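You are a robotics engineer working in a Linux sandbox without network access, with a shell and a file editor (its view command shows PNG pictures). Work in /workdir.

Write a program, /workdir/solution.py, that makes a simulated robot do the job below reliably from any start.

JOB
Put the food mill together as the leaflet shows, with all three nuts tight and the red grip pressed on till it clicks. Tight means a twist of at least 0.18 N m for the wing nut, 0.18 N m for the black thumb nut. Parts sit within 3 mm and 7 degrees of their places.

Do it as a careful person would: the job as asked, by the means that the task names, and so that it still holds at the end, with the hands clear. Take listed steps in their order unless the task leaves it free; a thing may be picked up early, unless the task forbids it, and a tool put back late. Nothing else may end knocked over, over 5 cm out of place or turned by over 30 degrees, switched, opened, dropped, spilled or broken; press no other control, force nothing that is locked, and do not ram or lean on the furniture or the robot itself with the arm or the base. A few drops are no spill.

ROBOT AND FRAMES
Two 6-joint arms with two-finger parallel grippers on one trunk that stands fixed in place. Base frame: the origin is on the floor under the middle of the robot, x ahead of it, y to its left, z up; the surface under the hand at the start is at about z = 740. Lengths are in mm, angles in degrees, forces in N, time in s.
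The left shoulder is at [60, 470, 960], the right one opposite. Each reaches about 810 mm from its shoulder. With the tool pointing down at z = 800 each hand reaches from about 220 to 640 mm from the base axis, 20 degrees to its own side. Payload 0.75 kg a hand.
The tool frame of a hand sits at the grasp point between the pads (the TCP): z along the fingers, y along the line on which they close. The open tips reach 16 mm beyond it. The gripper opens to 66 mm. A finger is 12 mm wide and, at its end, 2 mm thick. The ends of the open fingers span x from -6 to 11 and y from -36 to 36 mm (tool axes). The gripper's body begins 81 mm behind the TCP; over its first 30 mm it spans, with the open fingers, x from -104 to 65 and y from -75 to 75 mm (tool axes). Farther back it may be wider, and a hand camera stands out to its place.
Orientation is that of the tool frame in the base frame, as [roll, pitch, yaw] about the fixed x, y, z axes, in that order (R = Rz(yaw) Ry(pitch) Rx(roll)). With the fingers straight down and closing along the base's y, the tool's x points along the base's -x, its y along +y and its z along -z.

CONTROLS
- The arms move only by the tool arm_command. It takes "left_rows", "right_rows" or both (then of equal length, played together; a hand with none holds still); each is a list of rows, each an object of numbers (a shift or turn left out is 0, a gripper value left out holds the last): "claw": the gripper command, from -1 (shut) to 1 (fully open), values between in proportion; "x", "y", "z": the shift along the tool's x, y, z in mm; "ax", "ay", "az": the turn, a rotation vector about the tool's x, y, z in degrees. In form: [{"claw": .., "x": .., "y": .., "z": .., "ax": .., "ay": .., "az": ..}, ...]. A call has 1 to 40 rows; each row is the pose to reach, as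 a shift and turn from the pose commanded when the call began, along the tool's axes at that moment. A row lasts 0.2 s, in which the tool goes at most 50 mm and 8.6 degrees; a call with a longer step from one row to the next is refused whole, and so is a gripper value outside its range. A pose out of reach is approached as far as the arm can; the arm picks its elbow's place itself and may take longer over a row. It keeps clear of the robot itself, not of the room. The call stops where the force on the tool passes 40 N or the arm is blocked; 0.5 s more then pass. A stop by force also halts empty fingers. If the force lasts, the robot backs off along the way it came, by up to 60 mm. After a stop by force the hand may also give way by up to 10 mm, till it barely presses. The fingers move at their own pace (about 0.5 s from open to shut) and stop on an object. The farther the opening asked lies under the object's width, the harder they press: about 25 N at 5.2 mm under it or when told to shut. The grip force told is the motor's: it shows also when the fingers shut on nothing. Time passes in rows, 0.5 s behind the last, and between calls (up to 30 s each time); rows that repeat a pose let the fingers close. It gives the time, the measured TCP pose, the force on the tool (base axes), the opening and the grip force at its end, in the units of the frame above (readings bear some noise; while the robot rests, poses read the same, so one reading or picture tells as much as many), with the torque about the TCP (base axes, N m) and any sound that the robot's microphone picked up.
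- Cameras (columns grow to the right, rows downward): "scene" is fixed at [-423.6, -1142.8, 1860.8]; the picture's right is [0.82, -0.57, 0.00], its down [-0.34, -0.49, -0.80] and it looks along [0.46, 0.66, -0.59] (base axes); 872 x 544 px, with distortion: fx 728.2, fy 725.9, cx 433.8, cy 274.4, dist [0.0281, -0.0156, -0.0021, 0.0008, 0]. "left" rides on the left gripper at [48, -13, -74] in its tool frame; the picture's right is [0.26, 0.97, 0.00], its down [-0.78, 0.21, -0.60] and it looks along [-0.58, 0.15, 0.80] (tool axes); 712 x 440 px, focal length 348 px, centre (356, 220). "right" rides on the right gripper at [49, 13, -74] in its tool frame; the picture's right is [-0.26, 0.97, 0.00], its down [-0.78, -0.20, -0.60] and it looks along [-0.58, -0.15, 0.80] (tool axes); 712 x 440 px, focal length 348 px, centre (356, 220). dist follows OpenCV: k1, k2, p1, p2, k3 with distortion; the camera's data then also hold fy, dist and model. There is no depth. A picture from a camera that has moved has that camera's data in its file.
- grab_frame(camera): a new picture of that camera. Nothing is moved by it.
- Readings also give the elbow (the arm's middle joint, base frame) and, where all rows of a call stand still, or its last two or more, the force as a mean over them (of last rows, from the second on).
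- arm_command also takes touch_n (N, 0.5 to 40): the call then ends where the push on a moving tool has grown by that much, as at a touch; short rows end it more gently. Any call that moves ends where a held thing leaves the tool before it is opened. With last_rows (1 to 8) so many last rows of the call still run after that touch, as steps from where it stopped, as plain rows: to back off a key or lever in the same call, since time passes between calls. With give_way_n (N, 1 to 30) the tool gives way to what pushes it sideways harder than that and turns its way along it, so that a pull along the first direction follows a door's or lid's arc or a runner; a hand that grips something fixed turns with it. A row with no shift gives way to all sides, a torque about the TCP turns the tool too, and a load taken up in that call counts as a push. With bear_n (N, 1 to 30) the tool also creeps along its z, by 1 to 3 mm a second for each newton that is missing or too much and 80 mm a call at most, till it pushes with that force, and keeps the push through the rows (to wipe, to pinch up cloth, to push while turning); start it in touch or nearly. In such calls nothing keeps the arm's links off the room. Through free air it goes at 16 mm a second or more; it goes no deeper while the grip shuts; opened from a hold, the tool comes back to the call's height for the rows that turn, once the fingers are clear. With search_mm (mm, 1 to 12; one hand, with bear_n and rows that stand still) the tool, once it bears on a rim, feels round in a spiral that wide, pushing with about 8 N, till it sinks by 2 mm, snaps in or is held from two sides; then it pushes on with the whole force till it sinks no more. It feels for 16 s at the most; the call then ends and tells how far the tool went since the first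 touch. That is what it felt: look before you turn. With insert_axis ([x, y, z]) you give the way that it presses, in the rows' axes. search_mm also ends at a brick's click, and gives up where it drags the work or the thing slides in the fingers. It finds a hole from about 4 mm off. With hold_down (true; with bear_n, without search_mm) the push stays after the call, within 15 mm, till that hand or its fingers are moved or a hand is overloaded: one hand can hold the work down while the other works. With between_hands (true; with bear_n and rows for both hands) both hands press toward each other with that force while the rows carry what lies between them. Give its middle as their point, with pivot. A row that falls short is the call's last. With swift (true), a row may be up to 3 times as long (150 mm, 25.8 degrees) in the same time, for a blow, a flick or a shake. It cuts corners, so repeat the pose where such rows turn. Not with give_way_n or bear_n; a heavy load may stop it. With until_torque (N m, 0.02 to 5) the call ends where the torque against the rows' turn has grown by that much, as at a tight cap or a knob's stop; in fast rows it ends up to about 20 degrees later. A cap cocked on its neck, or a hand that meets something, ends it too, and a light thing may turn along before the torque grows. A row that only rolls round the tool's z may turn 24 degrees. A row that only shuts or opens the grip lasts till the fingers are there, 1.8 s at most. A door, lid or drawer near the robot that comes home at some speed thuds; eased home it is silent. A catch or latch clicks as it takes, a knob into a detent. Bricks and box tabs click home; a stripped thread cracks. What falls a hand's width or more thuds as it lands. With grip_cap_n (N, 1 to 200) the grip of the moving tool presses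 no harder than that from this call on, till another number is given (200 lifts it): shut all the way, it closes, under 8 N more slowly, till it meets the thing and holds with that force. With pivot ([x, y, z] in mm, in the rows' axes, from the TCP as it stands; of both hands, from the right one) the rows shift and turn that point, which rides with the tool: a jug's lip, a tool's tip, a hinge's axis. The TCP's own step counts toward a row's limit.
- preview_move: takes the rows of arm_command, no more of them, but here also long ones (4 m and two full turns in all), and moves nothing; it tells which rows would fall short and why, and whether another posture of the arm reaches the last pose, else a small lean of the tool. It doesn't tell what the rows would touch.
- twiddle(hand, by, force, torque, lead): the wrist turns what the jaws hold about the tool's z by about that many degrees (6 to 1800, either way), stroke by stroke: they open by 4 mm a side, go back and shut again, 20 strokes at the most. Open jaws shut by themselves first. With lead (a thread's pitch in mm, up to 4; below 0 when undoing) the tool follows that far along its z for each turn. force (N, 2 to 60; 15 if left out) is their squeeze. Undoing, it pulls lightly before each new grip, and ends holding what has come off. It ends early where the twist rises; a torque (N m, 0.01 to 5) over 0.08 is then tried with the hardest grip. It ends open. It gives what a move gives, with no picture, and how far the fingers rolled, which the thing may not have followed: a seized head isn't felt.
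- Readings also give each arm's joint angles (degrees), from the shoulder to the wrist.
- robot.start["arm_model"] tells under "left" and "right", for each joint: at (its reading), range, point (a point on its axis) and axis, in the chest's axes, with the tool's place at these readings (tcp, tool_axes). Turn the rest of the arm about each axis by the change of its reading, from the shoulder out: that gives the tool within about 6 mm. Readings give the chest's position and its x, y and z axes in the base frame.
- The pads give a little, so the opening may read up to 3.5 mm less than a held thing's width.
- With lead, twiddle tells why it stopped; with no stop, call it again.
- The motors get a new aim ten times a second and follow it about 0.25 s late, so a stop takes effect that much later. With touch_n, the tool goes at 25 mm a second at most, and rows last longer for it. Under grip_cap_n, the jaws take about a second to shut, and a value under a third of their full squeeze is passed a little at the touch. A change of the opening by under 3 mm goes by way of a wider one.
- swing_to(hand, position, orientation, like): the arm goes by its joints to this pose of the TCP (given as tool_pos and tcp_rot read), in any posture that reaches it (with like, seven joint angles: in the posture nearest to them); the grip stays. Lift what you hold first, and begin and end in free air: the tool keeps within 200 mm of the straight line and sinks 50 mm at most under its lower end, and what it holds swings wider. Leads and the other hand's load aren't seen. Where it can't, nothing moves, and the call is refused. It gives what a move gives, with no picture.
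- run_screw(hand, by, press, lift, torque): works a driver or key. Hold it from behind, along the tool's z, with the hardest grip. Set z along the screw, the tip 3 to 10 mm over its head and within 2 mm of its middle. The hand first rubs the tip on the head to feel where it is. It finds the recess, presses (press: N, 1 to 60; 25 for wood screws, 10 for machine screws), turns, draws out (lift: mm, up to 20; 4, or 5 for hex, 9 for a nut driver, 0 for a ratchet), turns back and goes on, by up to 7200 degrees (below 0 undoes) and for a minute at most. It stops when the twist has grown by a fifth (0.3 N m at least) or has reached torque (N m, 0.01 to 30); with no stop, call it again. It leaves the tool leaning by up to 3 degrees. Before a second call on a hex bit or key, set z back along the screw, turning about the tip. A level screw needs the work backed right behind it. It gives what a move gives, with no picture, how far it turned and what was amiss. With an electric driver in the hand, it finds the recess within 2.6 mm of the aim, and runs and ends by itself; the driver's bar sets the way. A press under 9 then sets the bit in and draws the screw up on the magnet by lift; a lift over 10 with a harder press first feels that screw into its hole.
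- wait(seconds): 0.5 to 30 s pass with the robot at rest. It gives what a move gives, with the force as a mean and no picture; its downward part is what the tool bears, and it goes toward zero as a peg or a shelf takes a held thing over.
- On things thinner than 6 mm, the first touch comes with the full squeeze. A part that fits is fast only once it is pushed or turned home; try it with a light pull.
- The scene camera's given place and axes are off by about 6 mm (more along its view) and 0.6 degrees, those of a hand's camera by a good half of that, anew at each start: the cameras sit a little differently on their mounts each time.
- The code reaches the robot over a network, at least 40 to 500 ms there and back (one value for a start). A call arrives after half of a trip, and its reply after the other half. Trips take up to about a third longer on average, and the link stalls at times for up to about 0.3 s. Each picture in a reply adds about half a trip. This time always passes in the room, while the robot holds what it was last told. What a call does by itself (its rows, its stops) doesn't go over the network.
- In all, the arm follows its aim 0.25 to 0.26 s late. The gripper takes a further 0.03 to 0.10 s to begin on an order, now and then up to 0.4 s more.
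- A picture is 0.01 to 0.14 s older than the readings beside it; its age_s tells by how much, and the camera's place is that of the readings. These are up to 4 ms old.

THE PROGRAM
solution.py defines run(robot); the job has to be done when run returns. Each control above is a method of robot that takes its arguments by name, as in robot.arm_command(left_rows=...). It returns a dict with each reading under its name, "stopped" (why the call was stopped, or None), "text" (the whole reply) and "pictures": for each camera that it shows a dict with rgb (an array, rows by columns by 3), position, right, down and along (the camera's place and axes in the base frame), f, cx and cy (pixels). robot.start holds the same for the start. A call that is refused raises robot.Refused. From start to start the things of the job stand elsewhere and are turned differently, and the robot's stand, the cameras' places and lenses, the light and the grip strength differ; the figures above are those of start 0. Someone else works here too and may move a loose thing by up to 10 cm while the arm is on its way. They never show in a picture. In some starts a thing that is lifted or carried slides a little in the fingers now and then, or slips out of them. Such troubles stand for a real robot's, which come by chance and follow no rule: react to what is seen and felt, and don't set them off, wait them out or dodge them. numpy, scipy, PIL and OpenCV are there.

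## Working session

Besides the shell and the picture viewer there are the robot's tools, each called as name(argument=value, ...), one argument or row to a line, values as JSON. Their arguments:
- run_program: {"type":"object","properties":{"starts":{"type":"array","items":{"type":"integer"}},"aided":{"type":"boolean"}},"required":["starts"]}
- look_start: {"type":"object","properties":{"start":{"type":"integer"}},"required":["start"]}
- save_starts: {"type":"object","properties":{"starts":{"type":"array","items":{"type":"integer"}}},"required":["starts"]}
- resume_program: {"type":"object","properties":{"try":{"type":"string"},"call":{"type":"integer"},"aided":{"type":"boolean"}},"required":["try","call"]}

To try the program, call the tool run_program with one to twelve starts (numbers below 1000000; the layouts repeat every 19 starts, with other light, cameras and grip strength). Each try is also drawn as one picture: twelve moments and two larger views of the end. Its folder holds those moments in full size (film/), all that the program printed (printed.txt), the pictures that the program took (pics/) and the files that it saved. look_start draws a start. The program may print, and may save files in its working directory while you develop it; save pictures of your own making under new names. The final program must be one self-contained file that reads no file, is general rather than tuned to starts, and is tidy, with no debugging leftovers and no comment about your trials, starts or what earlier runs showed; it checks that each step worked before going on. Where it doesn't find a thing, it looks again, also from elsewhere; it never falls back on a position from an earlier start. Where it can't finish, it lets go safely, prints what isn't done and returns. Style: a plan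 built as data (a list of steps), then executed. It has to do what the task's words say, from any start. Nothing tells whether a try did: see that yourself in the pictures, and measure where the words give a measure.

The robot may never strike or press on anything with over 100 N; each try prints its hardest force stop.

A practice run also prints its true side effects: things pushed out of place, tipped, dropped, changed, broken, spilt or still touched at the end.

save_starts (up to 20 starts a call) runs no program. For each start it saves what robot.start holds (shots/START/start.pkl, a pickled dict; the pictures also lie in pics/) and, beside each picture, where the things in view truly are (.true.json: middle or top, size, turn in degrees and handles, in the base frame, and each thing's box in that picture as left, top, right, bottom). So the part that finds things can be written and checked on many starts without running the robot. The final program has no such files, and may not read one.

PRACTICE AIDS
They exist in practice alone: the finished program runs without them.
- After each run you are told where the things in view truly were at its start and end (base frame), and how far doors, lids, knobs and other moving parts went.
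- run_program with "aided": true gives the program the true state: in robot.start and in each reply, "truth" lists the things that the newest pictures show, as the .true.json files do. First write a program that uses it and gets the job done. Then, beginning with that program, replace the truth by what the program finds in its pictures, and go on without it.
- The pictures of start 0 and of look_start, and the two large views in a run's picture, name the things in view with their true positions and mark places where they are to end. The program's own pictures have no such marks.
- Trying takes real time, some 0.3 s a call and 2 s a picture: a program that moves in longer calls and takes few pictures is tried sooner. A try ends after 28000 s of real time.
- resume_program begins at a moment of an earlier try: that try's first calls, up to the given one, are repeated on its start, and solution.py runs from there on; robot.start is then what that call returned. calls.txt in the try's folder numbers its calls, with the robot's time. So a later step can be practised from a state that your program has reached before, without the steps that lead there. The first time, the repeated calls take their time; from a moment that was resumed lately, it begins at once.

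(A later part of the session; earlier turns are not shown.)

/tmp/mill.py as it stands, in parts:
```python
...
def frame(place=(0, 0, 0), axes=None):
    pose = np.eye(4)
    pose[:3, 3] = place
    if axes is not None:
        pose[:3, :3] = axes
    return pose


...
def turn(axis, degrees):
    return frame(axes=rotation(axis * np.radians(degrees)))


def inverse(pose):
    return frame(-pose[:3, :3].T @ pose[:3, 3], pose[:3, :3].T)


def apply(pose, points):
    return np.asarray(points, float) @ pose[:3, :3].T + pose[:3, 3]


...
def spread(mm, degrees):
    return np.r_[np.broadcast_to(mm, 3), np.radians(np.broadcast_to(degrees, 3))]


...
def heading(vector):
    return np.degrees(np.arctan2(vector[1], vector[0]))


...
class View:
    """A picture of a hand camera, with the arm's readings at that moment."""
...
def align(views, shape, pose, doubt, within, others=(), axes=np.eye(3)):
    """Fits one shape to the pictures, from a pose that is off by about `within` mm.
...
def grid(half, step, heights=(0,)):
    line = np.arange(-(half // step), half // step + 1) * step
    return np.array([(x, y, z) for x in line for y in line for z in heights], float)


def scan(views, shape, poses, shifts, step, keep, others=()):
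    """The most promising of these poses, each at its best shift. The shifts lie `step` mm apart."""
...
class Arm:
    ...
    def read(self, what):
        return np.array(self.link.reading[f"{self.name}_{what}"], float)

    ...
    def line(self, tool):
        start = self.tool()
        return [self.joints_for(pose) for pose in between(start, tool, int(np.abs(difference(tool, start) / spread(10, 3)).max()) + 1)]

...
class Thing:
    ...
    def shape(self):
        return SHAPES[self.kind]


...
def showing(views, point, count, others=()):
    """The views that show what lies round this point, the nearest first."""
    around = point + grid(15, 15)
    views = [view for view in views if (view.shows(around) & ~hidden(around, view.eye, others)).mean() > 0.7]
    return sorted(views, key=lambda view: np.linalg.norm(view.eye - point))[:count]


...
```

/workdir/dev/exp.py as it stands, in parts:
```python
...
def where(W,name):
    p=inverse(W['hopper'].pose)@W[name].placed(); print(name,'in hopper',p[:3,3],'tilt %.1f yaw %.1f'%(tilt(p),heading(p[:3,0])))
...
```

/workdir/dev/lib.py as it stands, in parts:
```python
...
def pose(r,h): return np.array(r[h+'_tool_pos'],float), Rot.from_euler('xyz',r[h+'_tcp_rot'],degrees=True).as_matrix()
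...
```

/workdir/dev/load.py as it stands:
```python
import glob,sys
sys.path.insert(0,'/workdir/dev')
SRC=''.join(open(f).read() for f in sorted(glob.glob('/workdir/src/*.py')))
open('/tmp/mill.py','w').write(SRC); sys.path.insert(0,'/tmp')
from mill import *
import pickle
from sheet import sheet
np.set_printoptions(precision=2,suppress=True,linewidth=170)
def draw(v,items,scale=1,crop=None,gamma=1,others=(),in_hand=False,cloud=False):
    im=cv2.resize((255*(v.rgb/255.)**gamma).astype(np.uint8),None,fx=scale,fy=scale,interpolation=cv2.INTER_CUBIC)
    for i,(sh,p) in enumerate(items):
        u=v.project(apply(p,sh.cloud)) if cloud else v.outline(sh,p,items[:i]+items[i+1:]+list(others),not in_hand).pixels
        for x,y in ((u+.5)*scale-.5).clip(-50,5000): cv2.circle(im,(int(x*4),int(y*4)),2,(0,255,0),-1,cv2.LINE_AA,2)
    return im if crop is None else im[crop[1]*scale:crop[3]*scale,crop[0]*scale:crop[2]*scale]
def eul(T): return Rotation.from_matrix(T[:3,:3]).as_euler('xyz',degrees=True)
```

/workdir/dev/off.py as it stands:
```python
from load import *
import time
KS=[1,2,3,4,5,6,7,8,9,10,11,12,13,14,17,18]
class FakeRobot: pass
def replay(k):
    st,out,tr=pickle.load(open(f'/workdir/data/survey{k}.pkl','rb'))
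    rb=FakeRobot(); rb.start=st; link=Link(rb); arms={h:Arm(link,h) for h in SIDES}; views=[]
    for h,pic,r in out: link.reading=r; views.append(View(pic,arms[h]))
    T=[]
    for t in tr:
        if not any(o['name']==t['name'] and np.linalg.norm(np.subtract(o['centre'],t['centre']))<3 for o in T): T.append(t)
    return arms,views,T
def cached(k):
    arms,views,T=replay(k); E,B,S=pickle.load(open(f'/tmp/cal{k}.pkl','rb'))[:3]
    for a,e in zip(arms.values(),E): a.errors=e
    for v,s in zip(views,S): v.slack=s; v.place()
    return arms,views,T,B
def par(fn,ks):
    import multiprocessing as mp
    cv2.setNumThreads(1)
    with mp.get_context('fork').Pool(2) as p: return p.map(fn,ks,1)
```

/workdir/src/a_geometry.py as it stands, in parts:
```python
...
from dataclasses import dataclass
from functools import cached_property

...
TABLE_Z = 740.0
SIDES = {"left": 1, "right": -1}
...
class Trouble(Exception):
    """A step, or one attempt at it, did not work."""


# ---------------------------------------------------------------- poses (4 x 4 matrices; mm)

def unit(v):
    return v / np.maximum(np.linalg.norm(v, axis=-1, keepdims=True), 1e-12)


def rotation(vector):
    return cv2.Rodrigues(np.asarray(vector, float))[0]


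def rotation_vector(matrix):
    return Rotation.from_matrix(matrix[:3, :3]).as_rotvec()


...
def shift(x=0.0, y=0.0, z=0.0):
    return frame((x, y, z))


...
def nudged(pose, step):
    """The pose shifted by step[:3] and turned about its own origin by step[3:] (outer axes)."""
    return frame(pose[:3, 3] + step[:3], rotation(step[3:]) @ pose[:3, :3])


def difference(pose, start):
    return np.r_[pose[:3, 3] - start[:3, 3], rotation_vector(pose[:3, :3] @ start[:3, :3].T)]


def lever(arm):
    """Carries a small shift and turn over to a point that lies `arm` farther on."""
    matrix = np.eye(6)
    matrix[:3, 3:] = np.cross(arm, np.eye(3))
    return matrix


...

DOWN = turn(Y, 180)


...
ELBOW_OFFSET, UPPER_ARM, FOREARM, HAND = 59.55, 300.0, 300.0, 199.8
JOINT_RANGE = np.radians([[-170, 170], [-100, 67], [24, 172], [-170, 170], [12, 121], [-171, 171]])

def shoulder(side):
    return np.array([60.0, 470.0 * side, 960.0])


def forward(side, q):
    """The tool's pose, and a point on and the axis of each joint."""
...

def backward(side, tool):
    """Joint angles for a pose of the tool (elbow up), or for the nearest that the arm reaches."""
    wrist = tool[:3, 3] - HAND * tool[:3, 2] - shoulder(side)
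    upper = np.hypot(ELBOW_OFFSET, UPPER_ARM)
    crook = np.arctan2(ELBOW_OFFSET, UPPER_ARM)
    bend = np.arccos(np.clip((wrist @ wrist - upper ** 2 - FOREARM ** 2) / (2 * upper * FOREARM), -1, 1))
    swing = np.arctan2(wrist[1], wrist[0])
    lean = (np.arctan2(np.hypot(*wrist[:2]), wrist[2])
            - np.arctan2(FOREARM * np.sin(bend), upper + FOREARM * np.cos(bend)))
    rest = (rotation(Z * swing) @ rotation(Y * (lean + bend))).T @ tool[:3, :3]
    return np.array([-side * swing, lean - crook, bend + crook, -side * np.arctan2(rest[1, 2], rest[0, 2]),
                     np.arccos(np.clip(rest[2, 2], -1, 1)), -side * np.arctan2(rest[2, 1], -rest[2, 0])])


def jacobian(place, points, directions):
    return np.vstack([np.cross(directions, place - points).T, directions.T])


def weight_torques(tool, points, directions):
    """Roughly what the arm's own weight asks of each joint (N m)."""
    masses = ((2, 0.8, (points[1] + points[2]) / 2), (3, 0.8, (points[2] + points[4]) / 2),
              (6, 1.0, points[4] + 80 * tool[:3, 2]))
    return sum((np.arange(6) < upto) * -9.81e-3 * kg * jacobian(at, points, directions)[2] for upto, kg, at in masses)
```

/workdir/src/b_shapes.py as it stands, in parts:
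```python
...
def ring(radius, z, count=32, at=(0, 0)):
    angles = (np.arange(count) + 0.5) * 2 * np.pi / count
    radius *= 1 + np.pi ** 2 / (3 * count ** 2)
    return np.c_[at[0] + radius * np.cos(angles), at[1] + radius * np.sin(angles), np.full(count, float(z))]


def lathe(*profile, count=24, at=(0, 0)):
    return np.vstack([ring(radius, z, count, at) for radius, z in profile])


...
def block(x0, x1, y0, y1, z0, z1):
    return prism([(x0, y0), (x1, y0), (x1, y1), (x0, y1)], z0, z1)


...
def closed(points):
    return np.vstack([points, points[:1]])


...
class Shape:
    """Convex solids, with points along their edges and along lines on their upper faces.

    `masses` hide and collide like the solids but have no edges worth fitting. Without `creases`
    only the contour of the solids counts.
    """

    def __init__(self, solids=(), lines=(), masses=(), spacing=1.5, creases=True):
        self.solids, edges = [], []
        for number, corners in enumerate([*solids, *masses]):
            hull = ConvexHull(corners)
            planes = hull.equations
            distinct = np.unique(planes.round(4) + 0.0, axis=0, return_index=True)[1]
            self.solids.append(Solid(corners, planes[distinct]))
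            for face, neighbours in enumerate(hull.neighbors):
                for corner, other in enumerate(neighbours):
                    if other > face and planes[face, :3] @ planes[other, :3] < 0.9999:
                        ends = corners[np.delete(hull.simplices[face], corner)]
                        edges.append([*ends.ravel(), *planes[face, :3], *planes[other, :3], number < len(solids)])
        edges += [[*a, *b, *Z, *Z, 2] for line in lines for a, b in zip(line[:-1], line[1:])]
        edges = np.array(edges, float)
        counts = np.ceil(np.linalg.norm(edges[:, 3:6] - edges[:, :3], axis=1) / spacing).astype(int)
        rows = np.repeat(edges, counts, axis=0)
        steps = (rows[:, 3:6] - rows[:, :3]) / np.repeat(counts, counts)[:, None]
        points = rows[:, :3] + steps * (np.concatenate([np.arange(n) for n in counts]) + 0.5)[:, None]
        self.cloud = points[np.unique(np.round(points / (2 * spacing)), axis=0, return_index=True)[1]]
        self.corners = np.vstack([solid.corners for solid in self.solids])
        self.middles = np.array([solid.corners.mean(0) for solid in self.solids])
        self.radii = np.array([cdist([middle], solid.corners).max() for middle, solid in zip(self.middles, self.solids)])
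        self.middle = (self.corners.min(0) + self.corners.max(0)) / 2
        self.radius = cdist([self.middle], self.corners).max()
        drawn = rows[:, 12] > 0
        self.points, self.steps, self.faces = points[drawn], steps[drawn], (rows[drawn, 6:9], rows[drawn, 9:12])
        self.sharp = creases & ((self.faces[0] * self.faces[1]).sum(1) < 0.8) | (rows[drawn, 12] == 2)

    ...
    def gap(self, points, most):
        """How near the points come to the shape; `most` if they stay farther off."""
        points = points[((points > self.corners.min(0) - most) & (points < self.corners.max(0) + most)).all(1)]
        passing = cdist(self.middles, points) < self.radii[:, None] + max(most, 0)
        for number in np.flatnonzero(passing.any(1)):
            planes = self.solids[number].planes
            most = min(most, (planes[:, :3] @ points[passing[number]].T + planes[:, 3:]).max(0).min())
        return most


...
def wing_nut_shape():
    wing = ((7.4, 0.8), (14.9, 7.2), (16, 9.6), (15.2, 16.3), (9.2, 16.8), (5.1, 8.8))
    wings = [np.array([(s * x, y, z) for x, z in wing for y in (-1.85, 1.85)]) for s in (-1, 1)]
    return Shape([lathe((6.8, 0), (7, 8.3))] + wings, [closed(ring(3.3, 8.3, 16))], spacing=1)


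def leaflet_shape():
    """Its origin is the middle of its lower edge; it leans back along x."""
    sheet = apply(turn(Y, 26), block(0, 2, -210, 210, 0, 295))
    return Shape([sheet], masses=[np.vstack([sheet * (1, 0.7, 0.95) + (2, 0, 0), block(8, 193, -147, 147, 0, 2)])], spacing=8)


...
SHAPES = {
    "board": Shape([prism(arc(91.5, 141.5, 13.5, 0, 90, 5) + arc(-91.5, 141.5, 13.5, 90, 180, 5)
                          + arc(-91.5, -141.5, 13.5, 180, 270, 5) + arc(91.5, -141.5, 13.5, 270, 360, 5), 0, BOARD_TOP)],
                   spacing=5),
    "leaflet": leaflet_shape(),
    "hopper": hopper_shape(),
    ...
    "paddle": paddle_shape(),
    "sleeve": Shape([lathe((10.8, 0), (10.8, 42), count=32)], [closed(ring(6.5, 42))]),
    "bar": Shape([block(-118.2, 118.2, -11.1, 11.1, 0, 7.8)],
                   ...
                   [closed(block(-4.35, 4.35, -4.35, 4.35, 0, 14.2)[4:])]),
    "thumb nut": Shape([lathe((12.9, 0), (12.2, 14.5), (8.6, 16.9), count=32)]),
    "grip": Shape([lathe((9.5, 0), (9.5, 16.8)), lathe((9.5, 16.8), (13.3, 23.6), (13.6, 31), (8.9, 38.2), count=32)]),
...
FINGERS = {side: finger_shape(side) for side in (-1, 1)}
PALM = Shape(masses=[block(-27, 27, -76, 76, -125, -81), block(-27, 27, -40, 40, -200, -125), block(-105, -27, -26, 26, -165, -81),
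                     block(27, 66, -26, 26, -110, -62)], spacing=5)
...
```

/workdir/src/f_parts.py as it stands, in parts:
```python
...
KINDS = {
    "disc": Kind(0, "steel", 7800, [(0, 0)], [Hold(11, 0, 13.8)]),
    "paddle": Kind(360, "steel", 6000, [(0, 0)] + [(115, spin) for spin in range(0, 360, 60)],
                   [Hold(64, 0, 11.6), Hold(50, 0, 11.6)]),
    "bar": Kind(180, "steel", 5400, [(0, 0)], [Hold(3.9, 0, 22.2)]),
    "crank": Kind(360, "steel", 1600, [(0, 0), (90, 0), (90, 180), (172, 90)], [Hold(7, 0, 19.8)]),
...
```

```bash
cd /workdir/runs; for r in 016 017 021 022 023; do echo "=== $r"; tail -n +3 ${r}_start0/solution.py | cut -c1-260; done; echo; head -c 2500 017_start0/printed.txt
```

```text
=== 016
def run(robot):
    link,L,R,W=setup(robot,'/workdir/runs/015_start0/s5.pkl')
    H=W['hopper']; W.put(W['bar'],H.pose@shift(z=RIM_Z)@turn(Z,90),spread(.5,.3))
    N=W['wing2']
    pick(R,W,'wing2',shift(z=17.5)@DOWN,14,period=180)
    seat=carry(R,W,'wing2',H.pose@shift(y=-STUD_Y,z=STUD_TOP),15,extra=150*-R.side*-1); snap(R,W,['wing2','hopper','bar'],'over'); rep(R); print(np.degrees(R.joints()))
    R.glide(shift(z=5)@seat@inverse(N.pose),pace=5); snap(R,W,['wing2','hopper'],'over'); save(W,'s6.pkl')
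    R.settle(N.pose[:3,3],apply(seat,(0,0,3))); where(W,'wing2')
    lower(R,W,'wing2',seat,-5,step=2,push=2.5,arc=4); snap(R,W,['wing2'],'down'); where(W,'wing2'); print(truth(link,'wing'))
    for k in range(3):
        roll(R,-100*np.sign(R.joints()[5]) if k==0 and 0 else 100,.4); rep(R,'roll'); where(W,'wing2'); print(np.degrees(R.joints()[5]),truth(link,'wing'),extra(link))
    snap(R,W,['wing2'],'rolled')
    save(W,'s7.pkl'); done(pick=range(-6,0))
=== 017
def run(robot):
    link,L,R,W=setup(robot,'/workdir/runs/016_start0/s7.pkl')
    H=W['hopper']; N=W['wing2']; P=N.placed()
    R.relax(); R.set_fingers(44); W.put(N,P,spread(2,3)); W.loosen(H,spread((2,2,0),(0,0,1)))
    R.glide(levelled(R.tool()@DOWN)@DOWN); snap(R,W,['wing2','hopper'],'open'); where(W,'wing2')
    for k in range(16):
        roll(R,-180,opening=44)
        if k in(0,5): snap(R,W,['wing2','hopper'],'back'); where(W,'wing2')
        z=max(N.pose[2,3]-.5*k,860.3)
        ok=R.settle((0,0,0),np.r_[apply(H.pose,(0,-STUD_Y,0))[:2],z+18.3],.6,.8); R.set_fingers(0); o=R.opening; t0=R.read('wrist_torque')[2]
        r=roll(R,180,.5,step=15,until_torque=.08)
        print(k,ok,link.n,o,R.opening,t0,R.read('wrist_torque')[2],R.tool()[:3,3],truth(link,'wing')[-1],extra(link))
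        if r['stopped']: break
        R.set_fingers(44)
    save(W,'s8.pkl')
    for k in range(14):
        roll(R,5); print('%.1f'%np.degrees(R.joints()[5]),'%.1f'%np.degrees(R.aim[5]),R.opening,R.read('wrist_torque')[2],truth(link,'wing')[-1][:2],truth(link,'hopper')[0][:2],extra(link))
    snap(R,W,['wing2'],'tight',fit=False)
    done()
=== 021
WIDE=(14,12,10,8,6,4,3,2,1.5,1.2)
def run(robot):
    link,L,R,W=setup(robot,'/workdir/runs/020_start0/s12.pkl')
    H=W['hopper']; C=W['crank']; P=W['paddle']; T=W['thumb']
    tip=apply(C.pose,(0,0,25))
    post=frame(apply(H.pose@turn(Z,-45),(54,0,139)))@pointing(80,78)@shift(z=-16)
    R.anchor(); R.set_fingers(0)
    pre=shift(z=40)@post@shift(z=-70)
    print(R.follow(list(np.linspace(R.joints(),R.joints_for(shift(z=80)@pre),15)[1:]))); R.glide(pre); rep(R); snap(R,W,['hopper','bar','crank'],'pre',reaches=WIDE)
    R.glide(post@shift(z=-40)); snap(R,W,['hopper','bar','crank'],'pre',reaches=WIDE)
    post=frame(apply(H.pose@turn(Z,-45),(54,0,139)))@pointing(80,78)@shift(z=-16)
    R.glide(post,pace=6); print(R.settle((0,0,0),post[:3,3],1,1.5)); rep(R); print(np.degrees(R.joints()),R.read('joint angles')); snap(R,W,['hopper','bar','crank'],'post')
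    save(W,'s13.pkl')
    for k in range(10):
        roll(L,np.degrees(L.joints()[5])-150)
        L.settle((0,0,19),apply(frame(tip*[1,1,0]),(0,0,T.pose[2,3]-.7*k)),tries=5)
        L.set_fingers(0)
        r=roll(L,280,.7,until_torque=.08); rep(L,'turned'); rep(R,'   post')
        print(truth(link,'thumb'),truth(link,'crank')[:1])
        if r['stopped']: break
        L.set_fingers(44); snap(R,W,['crank','bar'],'turned',fit=False)
    save(W,'s14.pkl')
    for k in range(8):
        roll(L,4); rep(L,'tight'); print(np.degrees(L.joints()[5]),truth(link,'thumb'),truth(link,'crank')[:1])
        if abs(L.read('wrist_torque')[2])>.33: break
    snap(R,W,['crank','bar'],'turned',fit=False)
    cv2.imwrite('/tmp/scene.png',link.call('grab_frame',camera='scene')['pictures']['scene']['rgb'][:,:,::-1])
    done(pick=range(-min(12,len(IMS)),0))
=== 022
WIDE=(14,12,10,8,6,4,3,2,1.5,1.2)
def run(robot):
    link,L,R,W=setup(robot,'/workdir/runs/021_start0/s14.pkl')
    H=W['hopper']; C=W['crank']; P=W['paddle']; T=W['thumb']; G=W['grip']
    for k in range(12):
        roll(L,6); print('%.1f'%np.degrees(L.joints()[5]),L.read('wrist_torque'),L.opening,truth(link,'thumb'),truth(link,'crank')[:1],truth(link,'hopper'),sounds(L))
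        if abs(L.read('wrist_torque')[2])>.36: break
    L.set_fingers(44); L.glide(shift(z=70)@L.tool()); L.anchor(); R.glide(shift(z=40)@R.tool()@shift(z=-50)); R.anchor(); R.glide(shift(z=100)@R.tool()@shift(z=-20))
    R.follow(list(np.linspace(R.joints(),R.joints_for(frame((400,-200,1000))@DOWN),15)[1:]))
    for n in ('hopper','bar','paddle','sleeve','disc'): W.loosen(W[n],spread((3,3,.1),(.1,.1,3)))
    W.put(C,frame(C.pose[:3,3])@turn(Z,-50),spread(3,(3,3,10))); W.put(T,C.pose@shift(z=14.2),spread(3,3))
    p=(400,90,980); go(L,frame(p)@pointing(yaw_for(L,p)-100,0)); snap(L,W,['hopper','crank','bar','thumb'],'hopper',reaches=WIDE)
    p=(420,70,960); go(L,frame(p)@pointing(yaw_for(L,p),10)); snap(L,W,['hopper','crank','bar','thumb'],'hopper',reaches=WIDE); where(W,'crank'); where(W,'thumb')
    go(L,frame((300,300,1050))@DOWN)
    pick(R,W,'grip',shift(z=12)@pointing(0,25)@shift(x=-2,z=-6),20)
    seat=carry(R,W,'grip',C.pose@shift(x=68,z=8.3),35); snap(R,W,['grip','hopper','crank'],'over'); rep(R)
    seat[:3,3]=apply(C.pose,(68,0,8.3))
    R.glide(shift(z=22)@seat@inverse(G.pose),pace=5); snap(R,W,['grip','crank'],'over'); where(W,'grip'); save(W,'s15.pkl')
    print(R.settle(G.pose[:3,3],apply(seat,(0,0,20)))); where(W,'grip')
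    lower(R,W,'grip',seat,-3,push=30); where(W,'grip'); print(truth(link,'grip'),extra(link))
    save(W,'s16.pkl')
    release(R,W,'grip',40,50); snap(R,W,['grip','hopper','crank'],'placed',reaches=WIDE); where(W,'grip'); print(truth(link,'grip'))
    done(pick=range(-min(12,len(IMS)),0))
_s=Arm.settle
def traced(self,point,target,*a,**k):
    old=self.play
    def play(*x,**y):
        r=old(*x,**y); q=self.joints(); sag,fr=slackness(self.side,q)
        print('      miss',target-apply(self.tool(),point),'lead',np.degrees(self.aim-q-sag)[:3],'fr',np.degrees(fr)[:3],'q',np.degrees(q)[:3]); return r
    self.play=play; r=_s(self,point,target,*a,**k); del self.play; return r
Arm.settle=traced
=== 023
WIDE=(14,12,10,8,6,4,3,2,1.5,1.2)
def run(robot):
    link,L,R,W=setup(robot)
    H=W['hopper']
    go(R,frame((300,-380,1050))@DOWN)
    G=turn(Z,135)@shift(x=91,z=105)@turn(Y,33)@pointing(90)
    G=min([G,G@turn(Z,180)],key=lambda g:abs(L.joints_for(H.pose@g)[5]))
    T=H.pose@G; print(np.degrees(L.joints_for(T)))
    L.set_fingers(40); go(L,T@shift(z=-50)); snap(L,W,['hopper'],'a'); T=H.pose@G; L.glide(T,pace=8); L.settle((0,0,0),T[:3,3],1,1.5); L.set_fingers(0); rep(L)
    for k in range(1,5):
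        goal=shift(x=20*k,y=-2*k)@H.pose@turn(Z,-12*k)
        L.glide(goal@G,pace=5); rep(L); snap(L,W,['hopper'],'a',fit=False); print(goal[:3,3],heading(goal[:3,0]),truth(link,'hopper'))
    L.relax(); L.set_fingers(40); L.glide(L.tool()@shift(z=-60)); snap(L,W,['hopper'],'a',fit=False); print(truth(link,'hopper'))
    done()

open {'wing2': 0.22, 'hopper': 0.24}
wing2 in hopper [  -0.3  -110.88  124.29] tilt 2.9 yaw -90.6
back {'wing2': 0.21, 'hopper': 0.26}
wing2 in hopper [  -0.29 -110.62  124.67] tilt 2.6 yaw -90.5
0 False 218 13.0 13.0 0.05 0.05 [376.73  -7.01 882.84] ([377.0, -3.0, 873.0], 92.0, 0, [865.0, 882.0]) []
1 True 229 12.8 12.8 0.04 0.04 [372.73  -4.29 883.04] ([374.0, -4.0, 873.0], -88.0, 0, [865.0, 882.0]) []
2 True 244 12.9 12.8 -0.05 0.09 [377.03  -5.19 884.75] ([378.0, -2.0, 874.0], 95.0, 1, [865.0, 883.0]) []
3 True 251 12.9 11.9 0.02 0.01 [374.83  -4.19 880.84] ([376.0, -4.0, 872.0], -72.0, 0, [863.0, 880.0]) []
4 False 269 12.2 12.2 -0.02 0.05 [376.83  -5.6  882.34] ([377.0, -3.0, 871.0], 110.0, 0, [863.0, 880.0]) []
back {'wing2': 0.1, 'hopper': 0.22}
wing2 in hopper [  -0.28 -110.61  124.64] tilt 2.4 yaw -90.4
5 True 287 12.0 12.0 0.03 0.06 [375.22  -2.99 880.64] ([376.0, -3.0, 871.0], -70.0, 0, [862.0, 879.0]) []
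6 True 304 12.0 12.0 0.02 0.04 [374.23  -3.69 880.15] ([375.0, -3.0, 870.0], 110.0, 0, [862.0, 879.0]) []
7 True 318 11.8 11.8 0.03 0.02 [373.53  -3.78 881.76] ([374.0, -2.0, 871.0], -69.0, 0, [862.0, 880.0]) []
8 True 329 12.1 12.1 0.02 0.02 [373.14  -4.48 879.25] ([374.0, -3.0, 869.0], 111.0, 0, [861.0, 878.0]) []
9 False 347 12.2 12.2 0.02 0.03 [373.94  -5.28 879.65] ([375.0, -4.0, 869.0], -68.0, 0, [860.0, 877.0]) []
   STOP 360 stopped in row 7 (right hand): the torque grew by the amount asked; the commanded pose is now the measured one
10 True 360 12.6 12.6 -0.03 -0.13 [374.33  -4.48 879.05] ([374.0, -4.0, 868.0], -166.0, 0, [860.0, 877.0]) ['stopped in row 7 (right hand): the torque grew by the amount asked; the commanded pose is now the measured one']
saved s8.pkl call 360
67.6 69.5 12.5 0.19 ([374.0, -4.0, 868.0], -166.0) ([421.0, 99.0, 806.0], -94.0) []
72.3 74.5 12.5 0.19 ([374.0, -4.0, 868.0], -169.0) ([421.0, 99.0, 806.0], -94.0) []
76.7 79.5 12.6 0.22 ([374.0, -4.0, 868.0], -173.0) ([421.0, 99.0, 806.0], -94.0) []
81.6 84.5 12.5 0.29 ([374.0, -4.0, 868.0], -175.0) ([421.0, 99.0, 806.0], -94.0) []
86.7 89.5 12.6 0.31 ([371.0, -2.0, 868.0], -179.0) ([420.0, 100.0, 806.0], -96.0) []
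91.1 94.5 12.8 0.36 ([371.0, -2.0, 868.0], 178.0) ([420.0, 100.0, 806.0], -96.0) []
95.9 99.5 12.9 0.44 ([371.0, -2.0, 868.0], 174.0) ([420.0, 100.0, 806.0], -96.0) []
100.6 104.5 13.2 0.52 ([371.0, -2.0, 868.0], 170.0) ([420.0, 100.0, 806.0], -96.0) []
105.8 109.5 13.3 0.46 ([368.0, 0.0, 868.0], 165.0) ([419.0, 100.0, 806.0], -97.0) []
110.1 114.5 13.3 
```

```bash
cd /workdir; export OMP_NUM_THREADS=1 OPENBLAS_NUM_THREADS=1; python - <<'E'
p='src/b_shapes.py'; s=open(p).read()
s=s.replace('''    `masses` hide and collide like the solids but have no edges worth fitting. Without `creases`
    only the contour of the solids counts.
    """

    def __init__(self, solids=(), lines=(), masses=(), spacing=1.5, creases=True):''','''    `holes` are lines on the underside. `masses` hide and collide like the solids but have no edges
    worth fitting. Without `creases` only the contour of the solids counts.
    """

    def __init__(self, solids=(), lines=(), masses=(), holes=(), spacing=1.5, creases=True):''')
s=s.replace("edges += [[*a, *b, *Z, *Z, 2] for line in lines for a, b in zip(line[:-1], line[1:])]","edges += [[*a, *b, *face, *face, 2] for face, group in ((Z, lines), (-Z, holes))\n                  for line in group for a, b in zip(line[:-1], line[1:])]")
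s=s.replace('Shape([lathe((12.9, 0), (12.2, 14.5), (8.6, 16.9), count=32)])','Shape([lathe((12.5, 0), (12.4, 14.4), (7, 16.9), count=32)], holes=[closed(ring(3.3, 0, 16))])')
s=s.replace("[closed(ring(3.3, 8.3, 16))], spacing=1)","[closed(ring(3.3, 8.3, 16))], holes=[closed(ring(3.3, 0, 16))], spacing=1)")
s=s.replace("[closed(ring(6.5, 42))])","[closed(ring(6.5, 42))], holes=[closed(ring(6.5, 0))])")
s=s.replace('''    "leaflet": leaflet_shape(),''','''    "peg": Shape([lathe((6.5, 0), (6.5, 17))]),
    "leaflet": leaflet_shape(),''')
open(p,'w').write(s)
E
cat > /tmp/t.py <<'E'
import sys; sys.path.insert(0,'/workdir/dev')
from off import *
for k in (1,4,5,8,10,11,13,18):
    arms,views,T,B=cached(k); P=pickle.load(open(f'/tmp/parts{k}.pkl','rb')); O=[(SHAPES[n],p) for n,p in P]+[(SHAPES['hopper'],B[2])]
    b=B[0] if B[0][0,1]>0 else B[0]@turn(Z,180); c=apply(b,(0,70,9)); vs=showing(views,c,5,O)
    ps=scan(vs,SHAPES['peg'],[frame(c)],grid(50,2),2,1,O); f=align(vs,SHAPES['peg'],ps[0],spread((5,5,.2),.2),2,O)
    print(k,apply(inverse(b),f.pose[:3,3]),round(f.share,2),heading(b[:3,1]).round())
E
python /tmp/t.py
```

```text
1 [30.66 75.24  9.04] 0.69 0.0
4 [29.63 75.57  9.1 ] 0.64 -2.0
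5 [30.62 75.06  9.05] 0.48 -0.0
8 [30.36 75.36  9.07] 0.69 8.0
10 [30.36 75.38  9.09] 0.62 -5.0
11 [30.5  75.35  9.1 ] 0.63 0.0
13 [30.51 75.31  9.02] 0.71 -2.0
18 [30.47 75.58  9.04] 0.63 -3.0
```

```bash
cd /workdir
python - <<'E'
p='src/a_geometry.py'; s=open(p).read()
i=s.index('def backward('); j=s.index('def jacobian(')
s=s[:i]+'''def backward(side, tool):
    """Joint angles (elbow up) for a pose of the tool, or for a stack of poses; the nearest if out of reach."""
    x, y, z = np.moveaxis(tool[..., :3, 3] - HAND * tool[..., :3, 2] - shoulder(side), -1, 0)
    upper, crook = np.hypot(ELBOW_OFFSET, UPPER_ARM), np.arctan2(ELBOW_OFFSET, UPPER_ARM)
    bend = np.arccos(np.clip((x * x + y * y + z * z - upper ** 2 - FOREARM ** 2) / (2 * upper * FOREARM), -1, 1))
    swing = np.arctan2(y, x)
    slope = np.arctan2(np.hypot(x, y), z) - np.arctan2(FOREARM * np.sin(bend), upper + FOREARM * np.cos(bend)) + bend
    x, y, z = np.moveaxis(tool[..., :3, :3], (-2, -1), (0, 1))
    out, across = x * np.cos(swing) + y * np.sin(swing), y * np.cos(swing) - x * np.sin(swing)
    under, along = out * np.cos(slope) - z * np.sin(slope), out * np.sin(slope) + z * np.cos(slope)
    return np.stack([-side * swing, slope - bend - crook, bend + crook, -side * np.arctan2(across[2], under[2]),
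                     np.arccos(np.clip(along[2], -1, 1)), -side * np.arctan2(along[1], -along[0])], -1)


'''+s[j:]
s=s.replace("JOINT_RANGE = np.radians([[-170, 170], [-100, 67], [24, 172], [-170, 170], [12, 121], [-171, 171]])","JOINT_RANGE = np.radians([[-170, -100, 35, -168, 13, -172], [170, 67, 170, 168, 122, 172]])\nEASY_RANGE = np.radians([[-150, -85, 52, -130, 30, -150], [150, 55, 150, 130, 110, 150]])")
s=s.replace("from functools import cached_property","from functools import cache, cached_property")
s=s.replace('''DOWN = turn(Y, 180)
''','''def spins(step):
    return np.array([turn(Z, yaw) for yaw in range(0, 360, step)])


DOWN = turn(Y, 180)
''')
open(p,'w').write(s)

p='src/b_shapes.py'; s=open(p).read()
i=s.index('PALM = Shape')
s=s[:i]+'''PALM = Shape(masses=[block(-30, 30, -80, 80, -125, -77), block(-32, 32, -44, 44, -230, -125),
                     block(-109, -27, -30, 30, -165, -77), block(27, 70, -30, 30, -114, -58)], spacing=5)
HAND_CORNERS = np.vstack([PALM.corners, FINGERS[1].corners[:8]])
TURNING_HAND = Shape(masses=[lathe((25, 16), (58, -62)), lathe((76, -58), (76, -77)), lathe((113, -77), (113, -200))], spacing=5)
ROOM = Shape(masses=[block(100, 950, -800, 800, TABLE_Z - 50, TABLE_Z), block(-300, 150, -800, 800, 600, 912),
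                     block(-40, 160, 370, 570, 900, 1010), block(-40, 160, -570, -370, 900, 1010),
                     block(100, 950, 660, 800, 600, 1500), block(900, 950, -800, 800, 600, 1500)], spacing=500)


def fingers(tool, opening):
    return [(FINGERS[side], tool @ shift(y=side * opening / 2)) for side in (-1, 1)]


def hand(tool, opening):
    return fingers(tool, opening) + [(PALM, tool)]


def clearance(movers, fixed, most):
    """The least gap between two lists of (shape, pose), if that is under `most`."""
    apart = cdist(*([apply(pose, shape.middle) for shape, pose in group] for group in (movers, fixed)))
    apart -= np.add.outer(*([shape.radius for shape, _ in group] for group in (movers, fixed)))
    for first, second in np.argwhere(apart < most):
        (shape, pose), (other, place) = movers[first], fixed[second]
        between = inverse(place) @ pose
        most = shape.gap(apply(inverse(between), other.cloud), other.gap(apply(between, shape.cloud), most))
    return most


'''
s=s.replace("        points = points[((points > self.corners.min(0) - most) & (points < self.corners.max(0) + most)).all(1)]\n","        points = points[(abs(points - self.middle) < self.half + max(most, 0)).all(1)]\n        if not len(points):\n            return most\n")
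s=s.replace("self.middle = (self.corners.min(0) + self.corners.max(0)) / 2","self.half = np.ptp(self.corners, axis=0) / 2\n        self.middle = self.corners.min(0) + self.half")
open(p,'w').write(s)
E
cat > src/d_arm.py <<'E'
# ---------------------------------------------------------------- one arm

FULL_OPENING = 66.0
ARM_DOUBT = np.r_[np.radians([2, 1.5, 1.5, 4, 4, 2]), np.radians([0, 0.08, 0.15, 0.2, 0.2, 0]) + 1e-6,
                  spread(12, 0.12), spread(4, 0.35)]


class Link:
    """The robot, its newest readings and the sounds that it has heard."""

    def __init__(self, robot):
        self.robot, self.reading, self.sounds = robot, robot.start, []

    def call(self, control, **arguments):
        try:
            reply = getattr(self.robot, control)(**arguments)
        except self.robot.Refused as refusal:
            raise Trouble(f"{control} was refused: {refusal}") from None
        if "left_tool_pos" in reply:
            self.reading = reply
        self.sounds += [line for line in reply.get("text", "").splitlines() if line.startswith("heard")]
        return reply


def slackness(side, joints):
    """How far each joint's aim lies from the joint at rest, and how much farther it must lead to move it."""
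    load = weight_torques(*forward(side, joints))
    return (np.radians(load * [0, -0.135, -0.115, -0.4, -0.4, 0]),
            np.radians([0.135, 0.2 + 0.075 * abs(load[1]), 0.33, 0.18, 0.22, 0.125]))


def between(start, end, mm, degrees):
    """Poses from after start up to end, no farther apart than that."""
    step = difference(end, start)
    count = int(max(np.linalg.norm(step[:3]) / mm, np.degrees(np.linalg.norm(step[3:])) / degrees)) + 1
    return [nudged(start, step * k / count) for k in range(1, count + 1)]


def allowed(joints):
    return ((joints > JOINT_RANGE[0]) & (joints < JOINT_RANGE[1])).all(-1)


class Arm:
    """An arm as it truly stands: its readings, put right by the errors that calibration has found.

    errors: the joints' offsets and their sag, the stand's shift and turn, the camera's shift and turn.
    aim: the joint angles last commanded; only a guess while the arm is `adrift` after a stop.
    load, grip: the part in the fingers, and its pose in the tool frame.
    """

    def __init__(self, link, name):
        self.link, self.name, self.side = link, name, SIDES[name]
        self.errors = np.zeros(len(ARM_DOUBT))
        self.aim, self.adrift = self.joints(), True
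        self.load = self.grip = None
        camera = link.reading["pictures"][name]
        axes = Rotation.from_matrix(np.array([camera["right"], camera["down"], camera["along"]]).T).as_matrix()
        self.given_mount = inverse(self.read_pose()) @ frame(camera["position"], axes)

    def read(self, what):
        return np.array(self.link.reading[f"{self.name}_{what}"], float)

    @property
    def opening(self):
        return float(self.read("opening"))

    def read_pose(self):
        return frame(self.read("tool_pos"), Rotation.from_euler("xyz", self.read("tcp_rot"), degrees=True).as_matrix())

    def joints(self):
        return backward(self.side, self.read_pose())

    def stand(self):
        return frame(shoulder(self.side) + self.errors[12:15], rotation(self.errors[15:18])) @ frame(-shoulder(self.side))

    def bent(self, joints):
        return self.errors[:6] + self.errors[6:12] * weight_torques(*forward(self.side, joints))

    def tool_at(self, joints):
        return self.stand() @ forward(self.side, joints + self.bent(joints))[0]

    def tool(self):
        return self.tool_at(self.joints())

    def tool_slopes(self, joints):
        tool, points, directions = forward(self.side, joints + self.bent(joints))
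        slopes = jacobian(tool[:3, 3], points, directions)
        return np.hstack([slopes, slopes * weight_torques(tool, points, directions),
                          lever(tool[:3, 3] - shoulder(self.side)), np.zeros((6, 6))])

    def mount(self):
        return nudged(self.given_mount, self.errors[18:])

    def bulk(self, tool, opening=None):
        """The hand and its load, with the tool at that pose."""
        load = [(self.load.shape, tool @ self.grip)] if self.load else []
        return hand(tool, self.opening if opening is None else opening) + load

    def joints_for(self, tool):
        """The readings at which the tool truly has this pose."""
        true = backward(self.side, inverse(self.stand()) @ tool)
        return true - self.bent(true - self.errors[:6])

    def strain(self, tools):
        """How awkward each of these poses is for the arm; infinite if it has too little room to move there."""
        true = backward(self.side, inverse(self.stand()) @ tools)
        joints = true - self.errors[:6]
        used = ((joints - EASY_RANGE[:, None]) / (JOINT_RANGE - EASY_RANGE)[:, None]).max(0).clip(0)
        feasible = (used < 0.86).all(-1) & (true[..., 2] > JOINT_RANGE[0, 2])
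        return np.where(feasible, 3 * (used ** 2).sum(-1) + 0.05 * joints[..., 5] ** 2, np.inf)

    def drawn_in(self, tool):
        """The pose, moved level towards the shoulder as far as is needed to reach it with ease."""
        for _ in range(40):
            if self.joints_for(tool)[2] > JOINT_RANGE[0, 2] + 0.06:
                break
            tool = frame(5 * unit((shoulder(self.side) - apply(tool, -HAND * Z)) * (1, 1, 0))) @ tool
        return tool

    def rows(self, aims, opening):
        back, rows = inverse(forward(self.side, self.aim)[0]), []
        for aim in aims:
            step = back @ forward(self.side, aim)[0]
            rows.append(dict(zip(("x", "y", "z", "ax", "ay", "az"), np.r_[step[:3, 3], np.degrees(rotation_vector(step))].tolist())))
            if opening is not None:
                rows[-1]["claw"] = float(np.clip(2 * opening / FULL_OPENING - 1, -1, 1))
        return rows

    def command(self, rows, aim, **options):
        """Sends rows that end at these joint angles. False if they ended at the torque asked for."""
        reply = self.link.call("arm_command", **{f"{self.name}_rows": rows}, **options)
        stop = reply["stopped"] or ("out of reach" if "approached as far" in reply["text"] else None)
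        self.aim, self.adrift = (self.joints(), True) if stop else (aim, self.adrift)
        if stop and "left the tool" in stop:
            raise Slipped(f"something slipped out of the {self.name} hand")
        if stop and "torque grew" not in stop:
            raise Trouble(f"the {self.name} arm stopped: {stop}")
        return not stop

    def play(self, aims, opening=None):
        """Sends the joints' aims, one a row."""
        for first in range(0, len(aims), 20):
            batch = aims[first:first + 20]
            self.command(self.rows(batch, opening), batch[-1])

    def paced(self, aims, pace):
        """The way through these aims, cut into rows of at most `pace` mm."""
        aims, lengths = np.array([self.aim] + aims), [0.0]
        for start, end in zip(aims, aims[1:]):
            tool, points, directions = forward(self.side, (start + end) / 2)
            speed = jacobian(tool[:3, 3], points, directions) @ (end - start)
            lengths.append(max(np.linalg.norm(speed[:3]) / pace, np.degrees(np.linalg.norm(speed[3:])) / min(6.5, pace), 1e-3))
        ends = np.cumsum(lengths)
        marks = np.linspace(0, ends[-1], int(ends[-1]) + 2)[1:]
        return list(np.transpose([np.interp(marks, ends, angles) for angles in aims.T]))

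    def follow(self, path, pace, opening=None):
        """Takes the joints along a path of readings, leading each by the lag that its friction causes."""
        if not allowed(np.array(path[-1])):
            raise Trouble(f"a pose is out of the {self.name} arm's reach")
        start, aims, gone = self.joints(), [], np.zeros(6)
        sag, friction = slackness(self.side, start)
        way = np.clip((self.aim - start - sag) / friction, -1, 1)
        for before, joints in zip([start] + path, path):
            step = joints - before
            gone = np.where(gone * step >= 0, gone + step, step)
            way = np.where(abs(gone) > 0.0008, np.sign(gone), way)
            sag, friction = slackness(self.side, joints)
            aims += [before + sag + way * friction] * (not aims) + [joints + sag + way * friction]
        self.play(self.paced(aims, pace), opening)

    def line(self, start, end):
        return [self.joints_for(pose) for pose in between(start, end, 12, 4)]

    def glide(self, tool, pace=10.0, opening=None):
        self.follow(self.line(self.tool(), tool), pace, opening)

    def settle(self, point, target, within=0.8, height=1.5, tries=6):
        """Brings a point of the tool to target. The wrist, which moves only in jerks, is left as it stands."""
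        for _ in range(tries):
            joints, place = self.joints(), apply(self.tool(), point)
            miss, (sag, friction) = target - place, slackness(self.side, joints)
            if np.hypot(*miss[:2]) < within and abs(miss[2]) < height:
                return
            slopes = jacobian(place, *forward(self.side, joints)[1:])[:3]
            used = [0, 1, 2] if abs(miss[2]) > 0.8 * height else [0, 2]
            step = np.zeros(6)
            step[used] = np.linalg.solve(slopes[:len(used), used], miss[:len(used)]).clip(-0.02, 0.02)
            way = np.sign(step) * (abs(step) * np.linalg.norm(slopes, axis=0) > 0.5 * within)
            lead = np.clip(way * (self.aim - joints - sag), 0.5 * friction, friction + 0.004)
            self.play([np.where(way, joints + sag + way * (lead + 0.7 * abs(step)), self.aim)])

    def roll(self, degrees, feed=0.0, pace=22.0, **options):
        """Turns the tool about its own axis (clockwise if positive) while it advances by feed."""
        shares = np.linspace(0, 1, int(abs(degrees) / pace) + 2)[1:]
        aim = backward(self.side, forward(self.side, self.aim)[0] @ shift(z=feed) @ turn(Z, degrees))
        return self.command([{"az": float(degrees * part), "z": float(feed * part)} for part in shares], aim, **options)

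    def relax(self):
        """Takes all push off the joints."""
        self.play(self.paced([self.joints() + slackness(self.side, self.joints())[0]], 10))

    def anchor(self):
        """Makes the commanded pose a known one. The hand has to be in free air."""
        aim = self.joints()
        self.link.call("swing_to", hand=self.name, position=self.read("tool_pos").tolist(),
                       orientation=self.read("tcp_rot").tolist(), like=self.read("joint angles").tolist())
        self.aim, self.adrift = aim, False

    def set_fingers(self, opening):
        self.play([self.aim] * 4, opening)

    def look(self):
        return View(self.link.call("grab_frame", camera=self.name)["pictures"][self.name], self)


E
python - <<'E'
p='/workdir/src/a_geometry.py'; s=open(p).read()
s=s.replace('''did not work."""
''','''did not work."""


class Slipped(Trouble):
    """What a hand held has left it."""
''')
open(p,'w').write(s)
import sys; sys.path.insert(0,'/workdir/dev')
from load import *
rng=np.random.default_rng(0)
for side in (1,-1):
    Q=rng.uniform(JOINT_RANGE[0],JOINT_RANGE[1],(200,6)); Q[:,1]=rng.uniform(-.5,.5,200); Q[:,2]=rng.uniform(.7,2,200)
    T=np.array([forward(side,q)[0] for q in Q]); print(abs(backward(side,T)-Q).max(), abs(backward(side,T[0])-Q[0]).max())
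E
```

```text
5.018050829606243 6.661338147750939e-16
3.3306690738754696e-15 1.1102230246251565e-15
```

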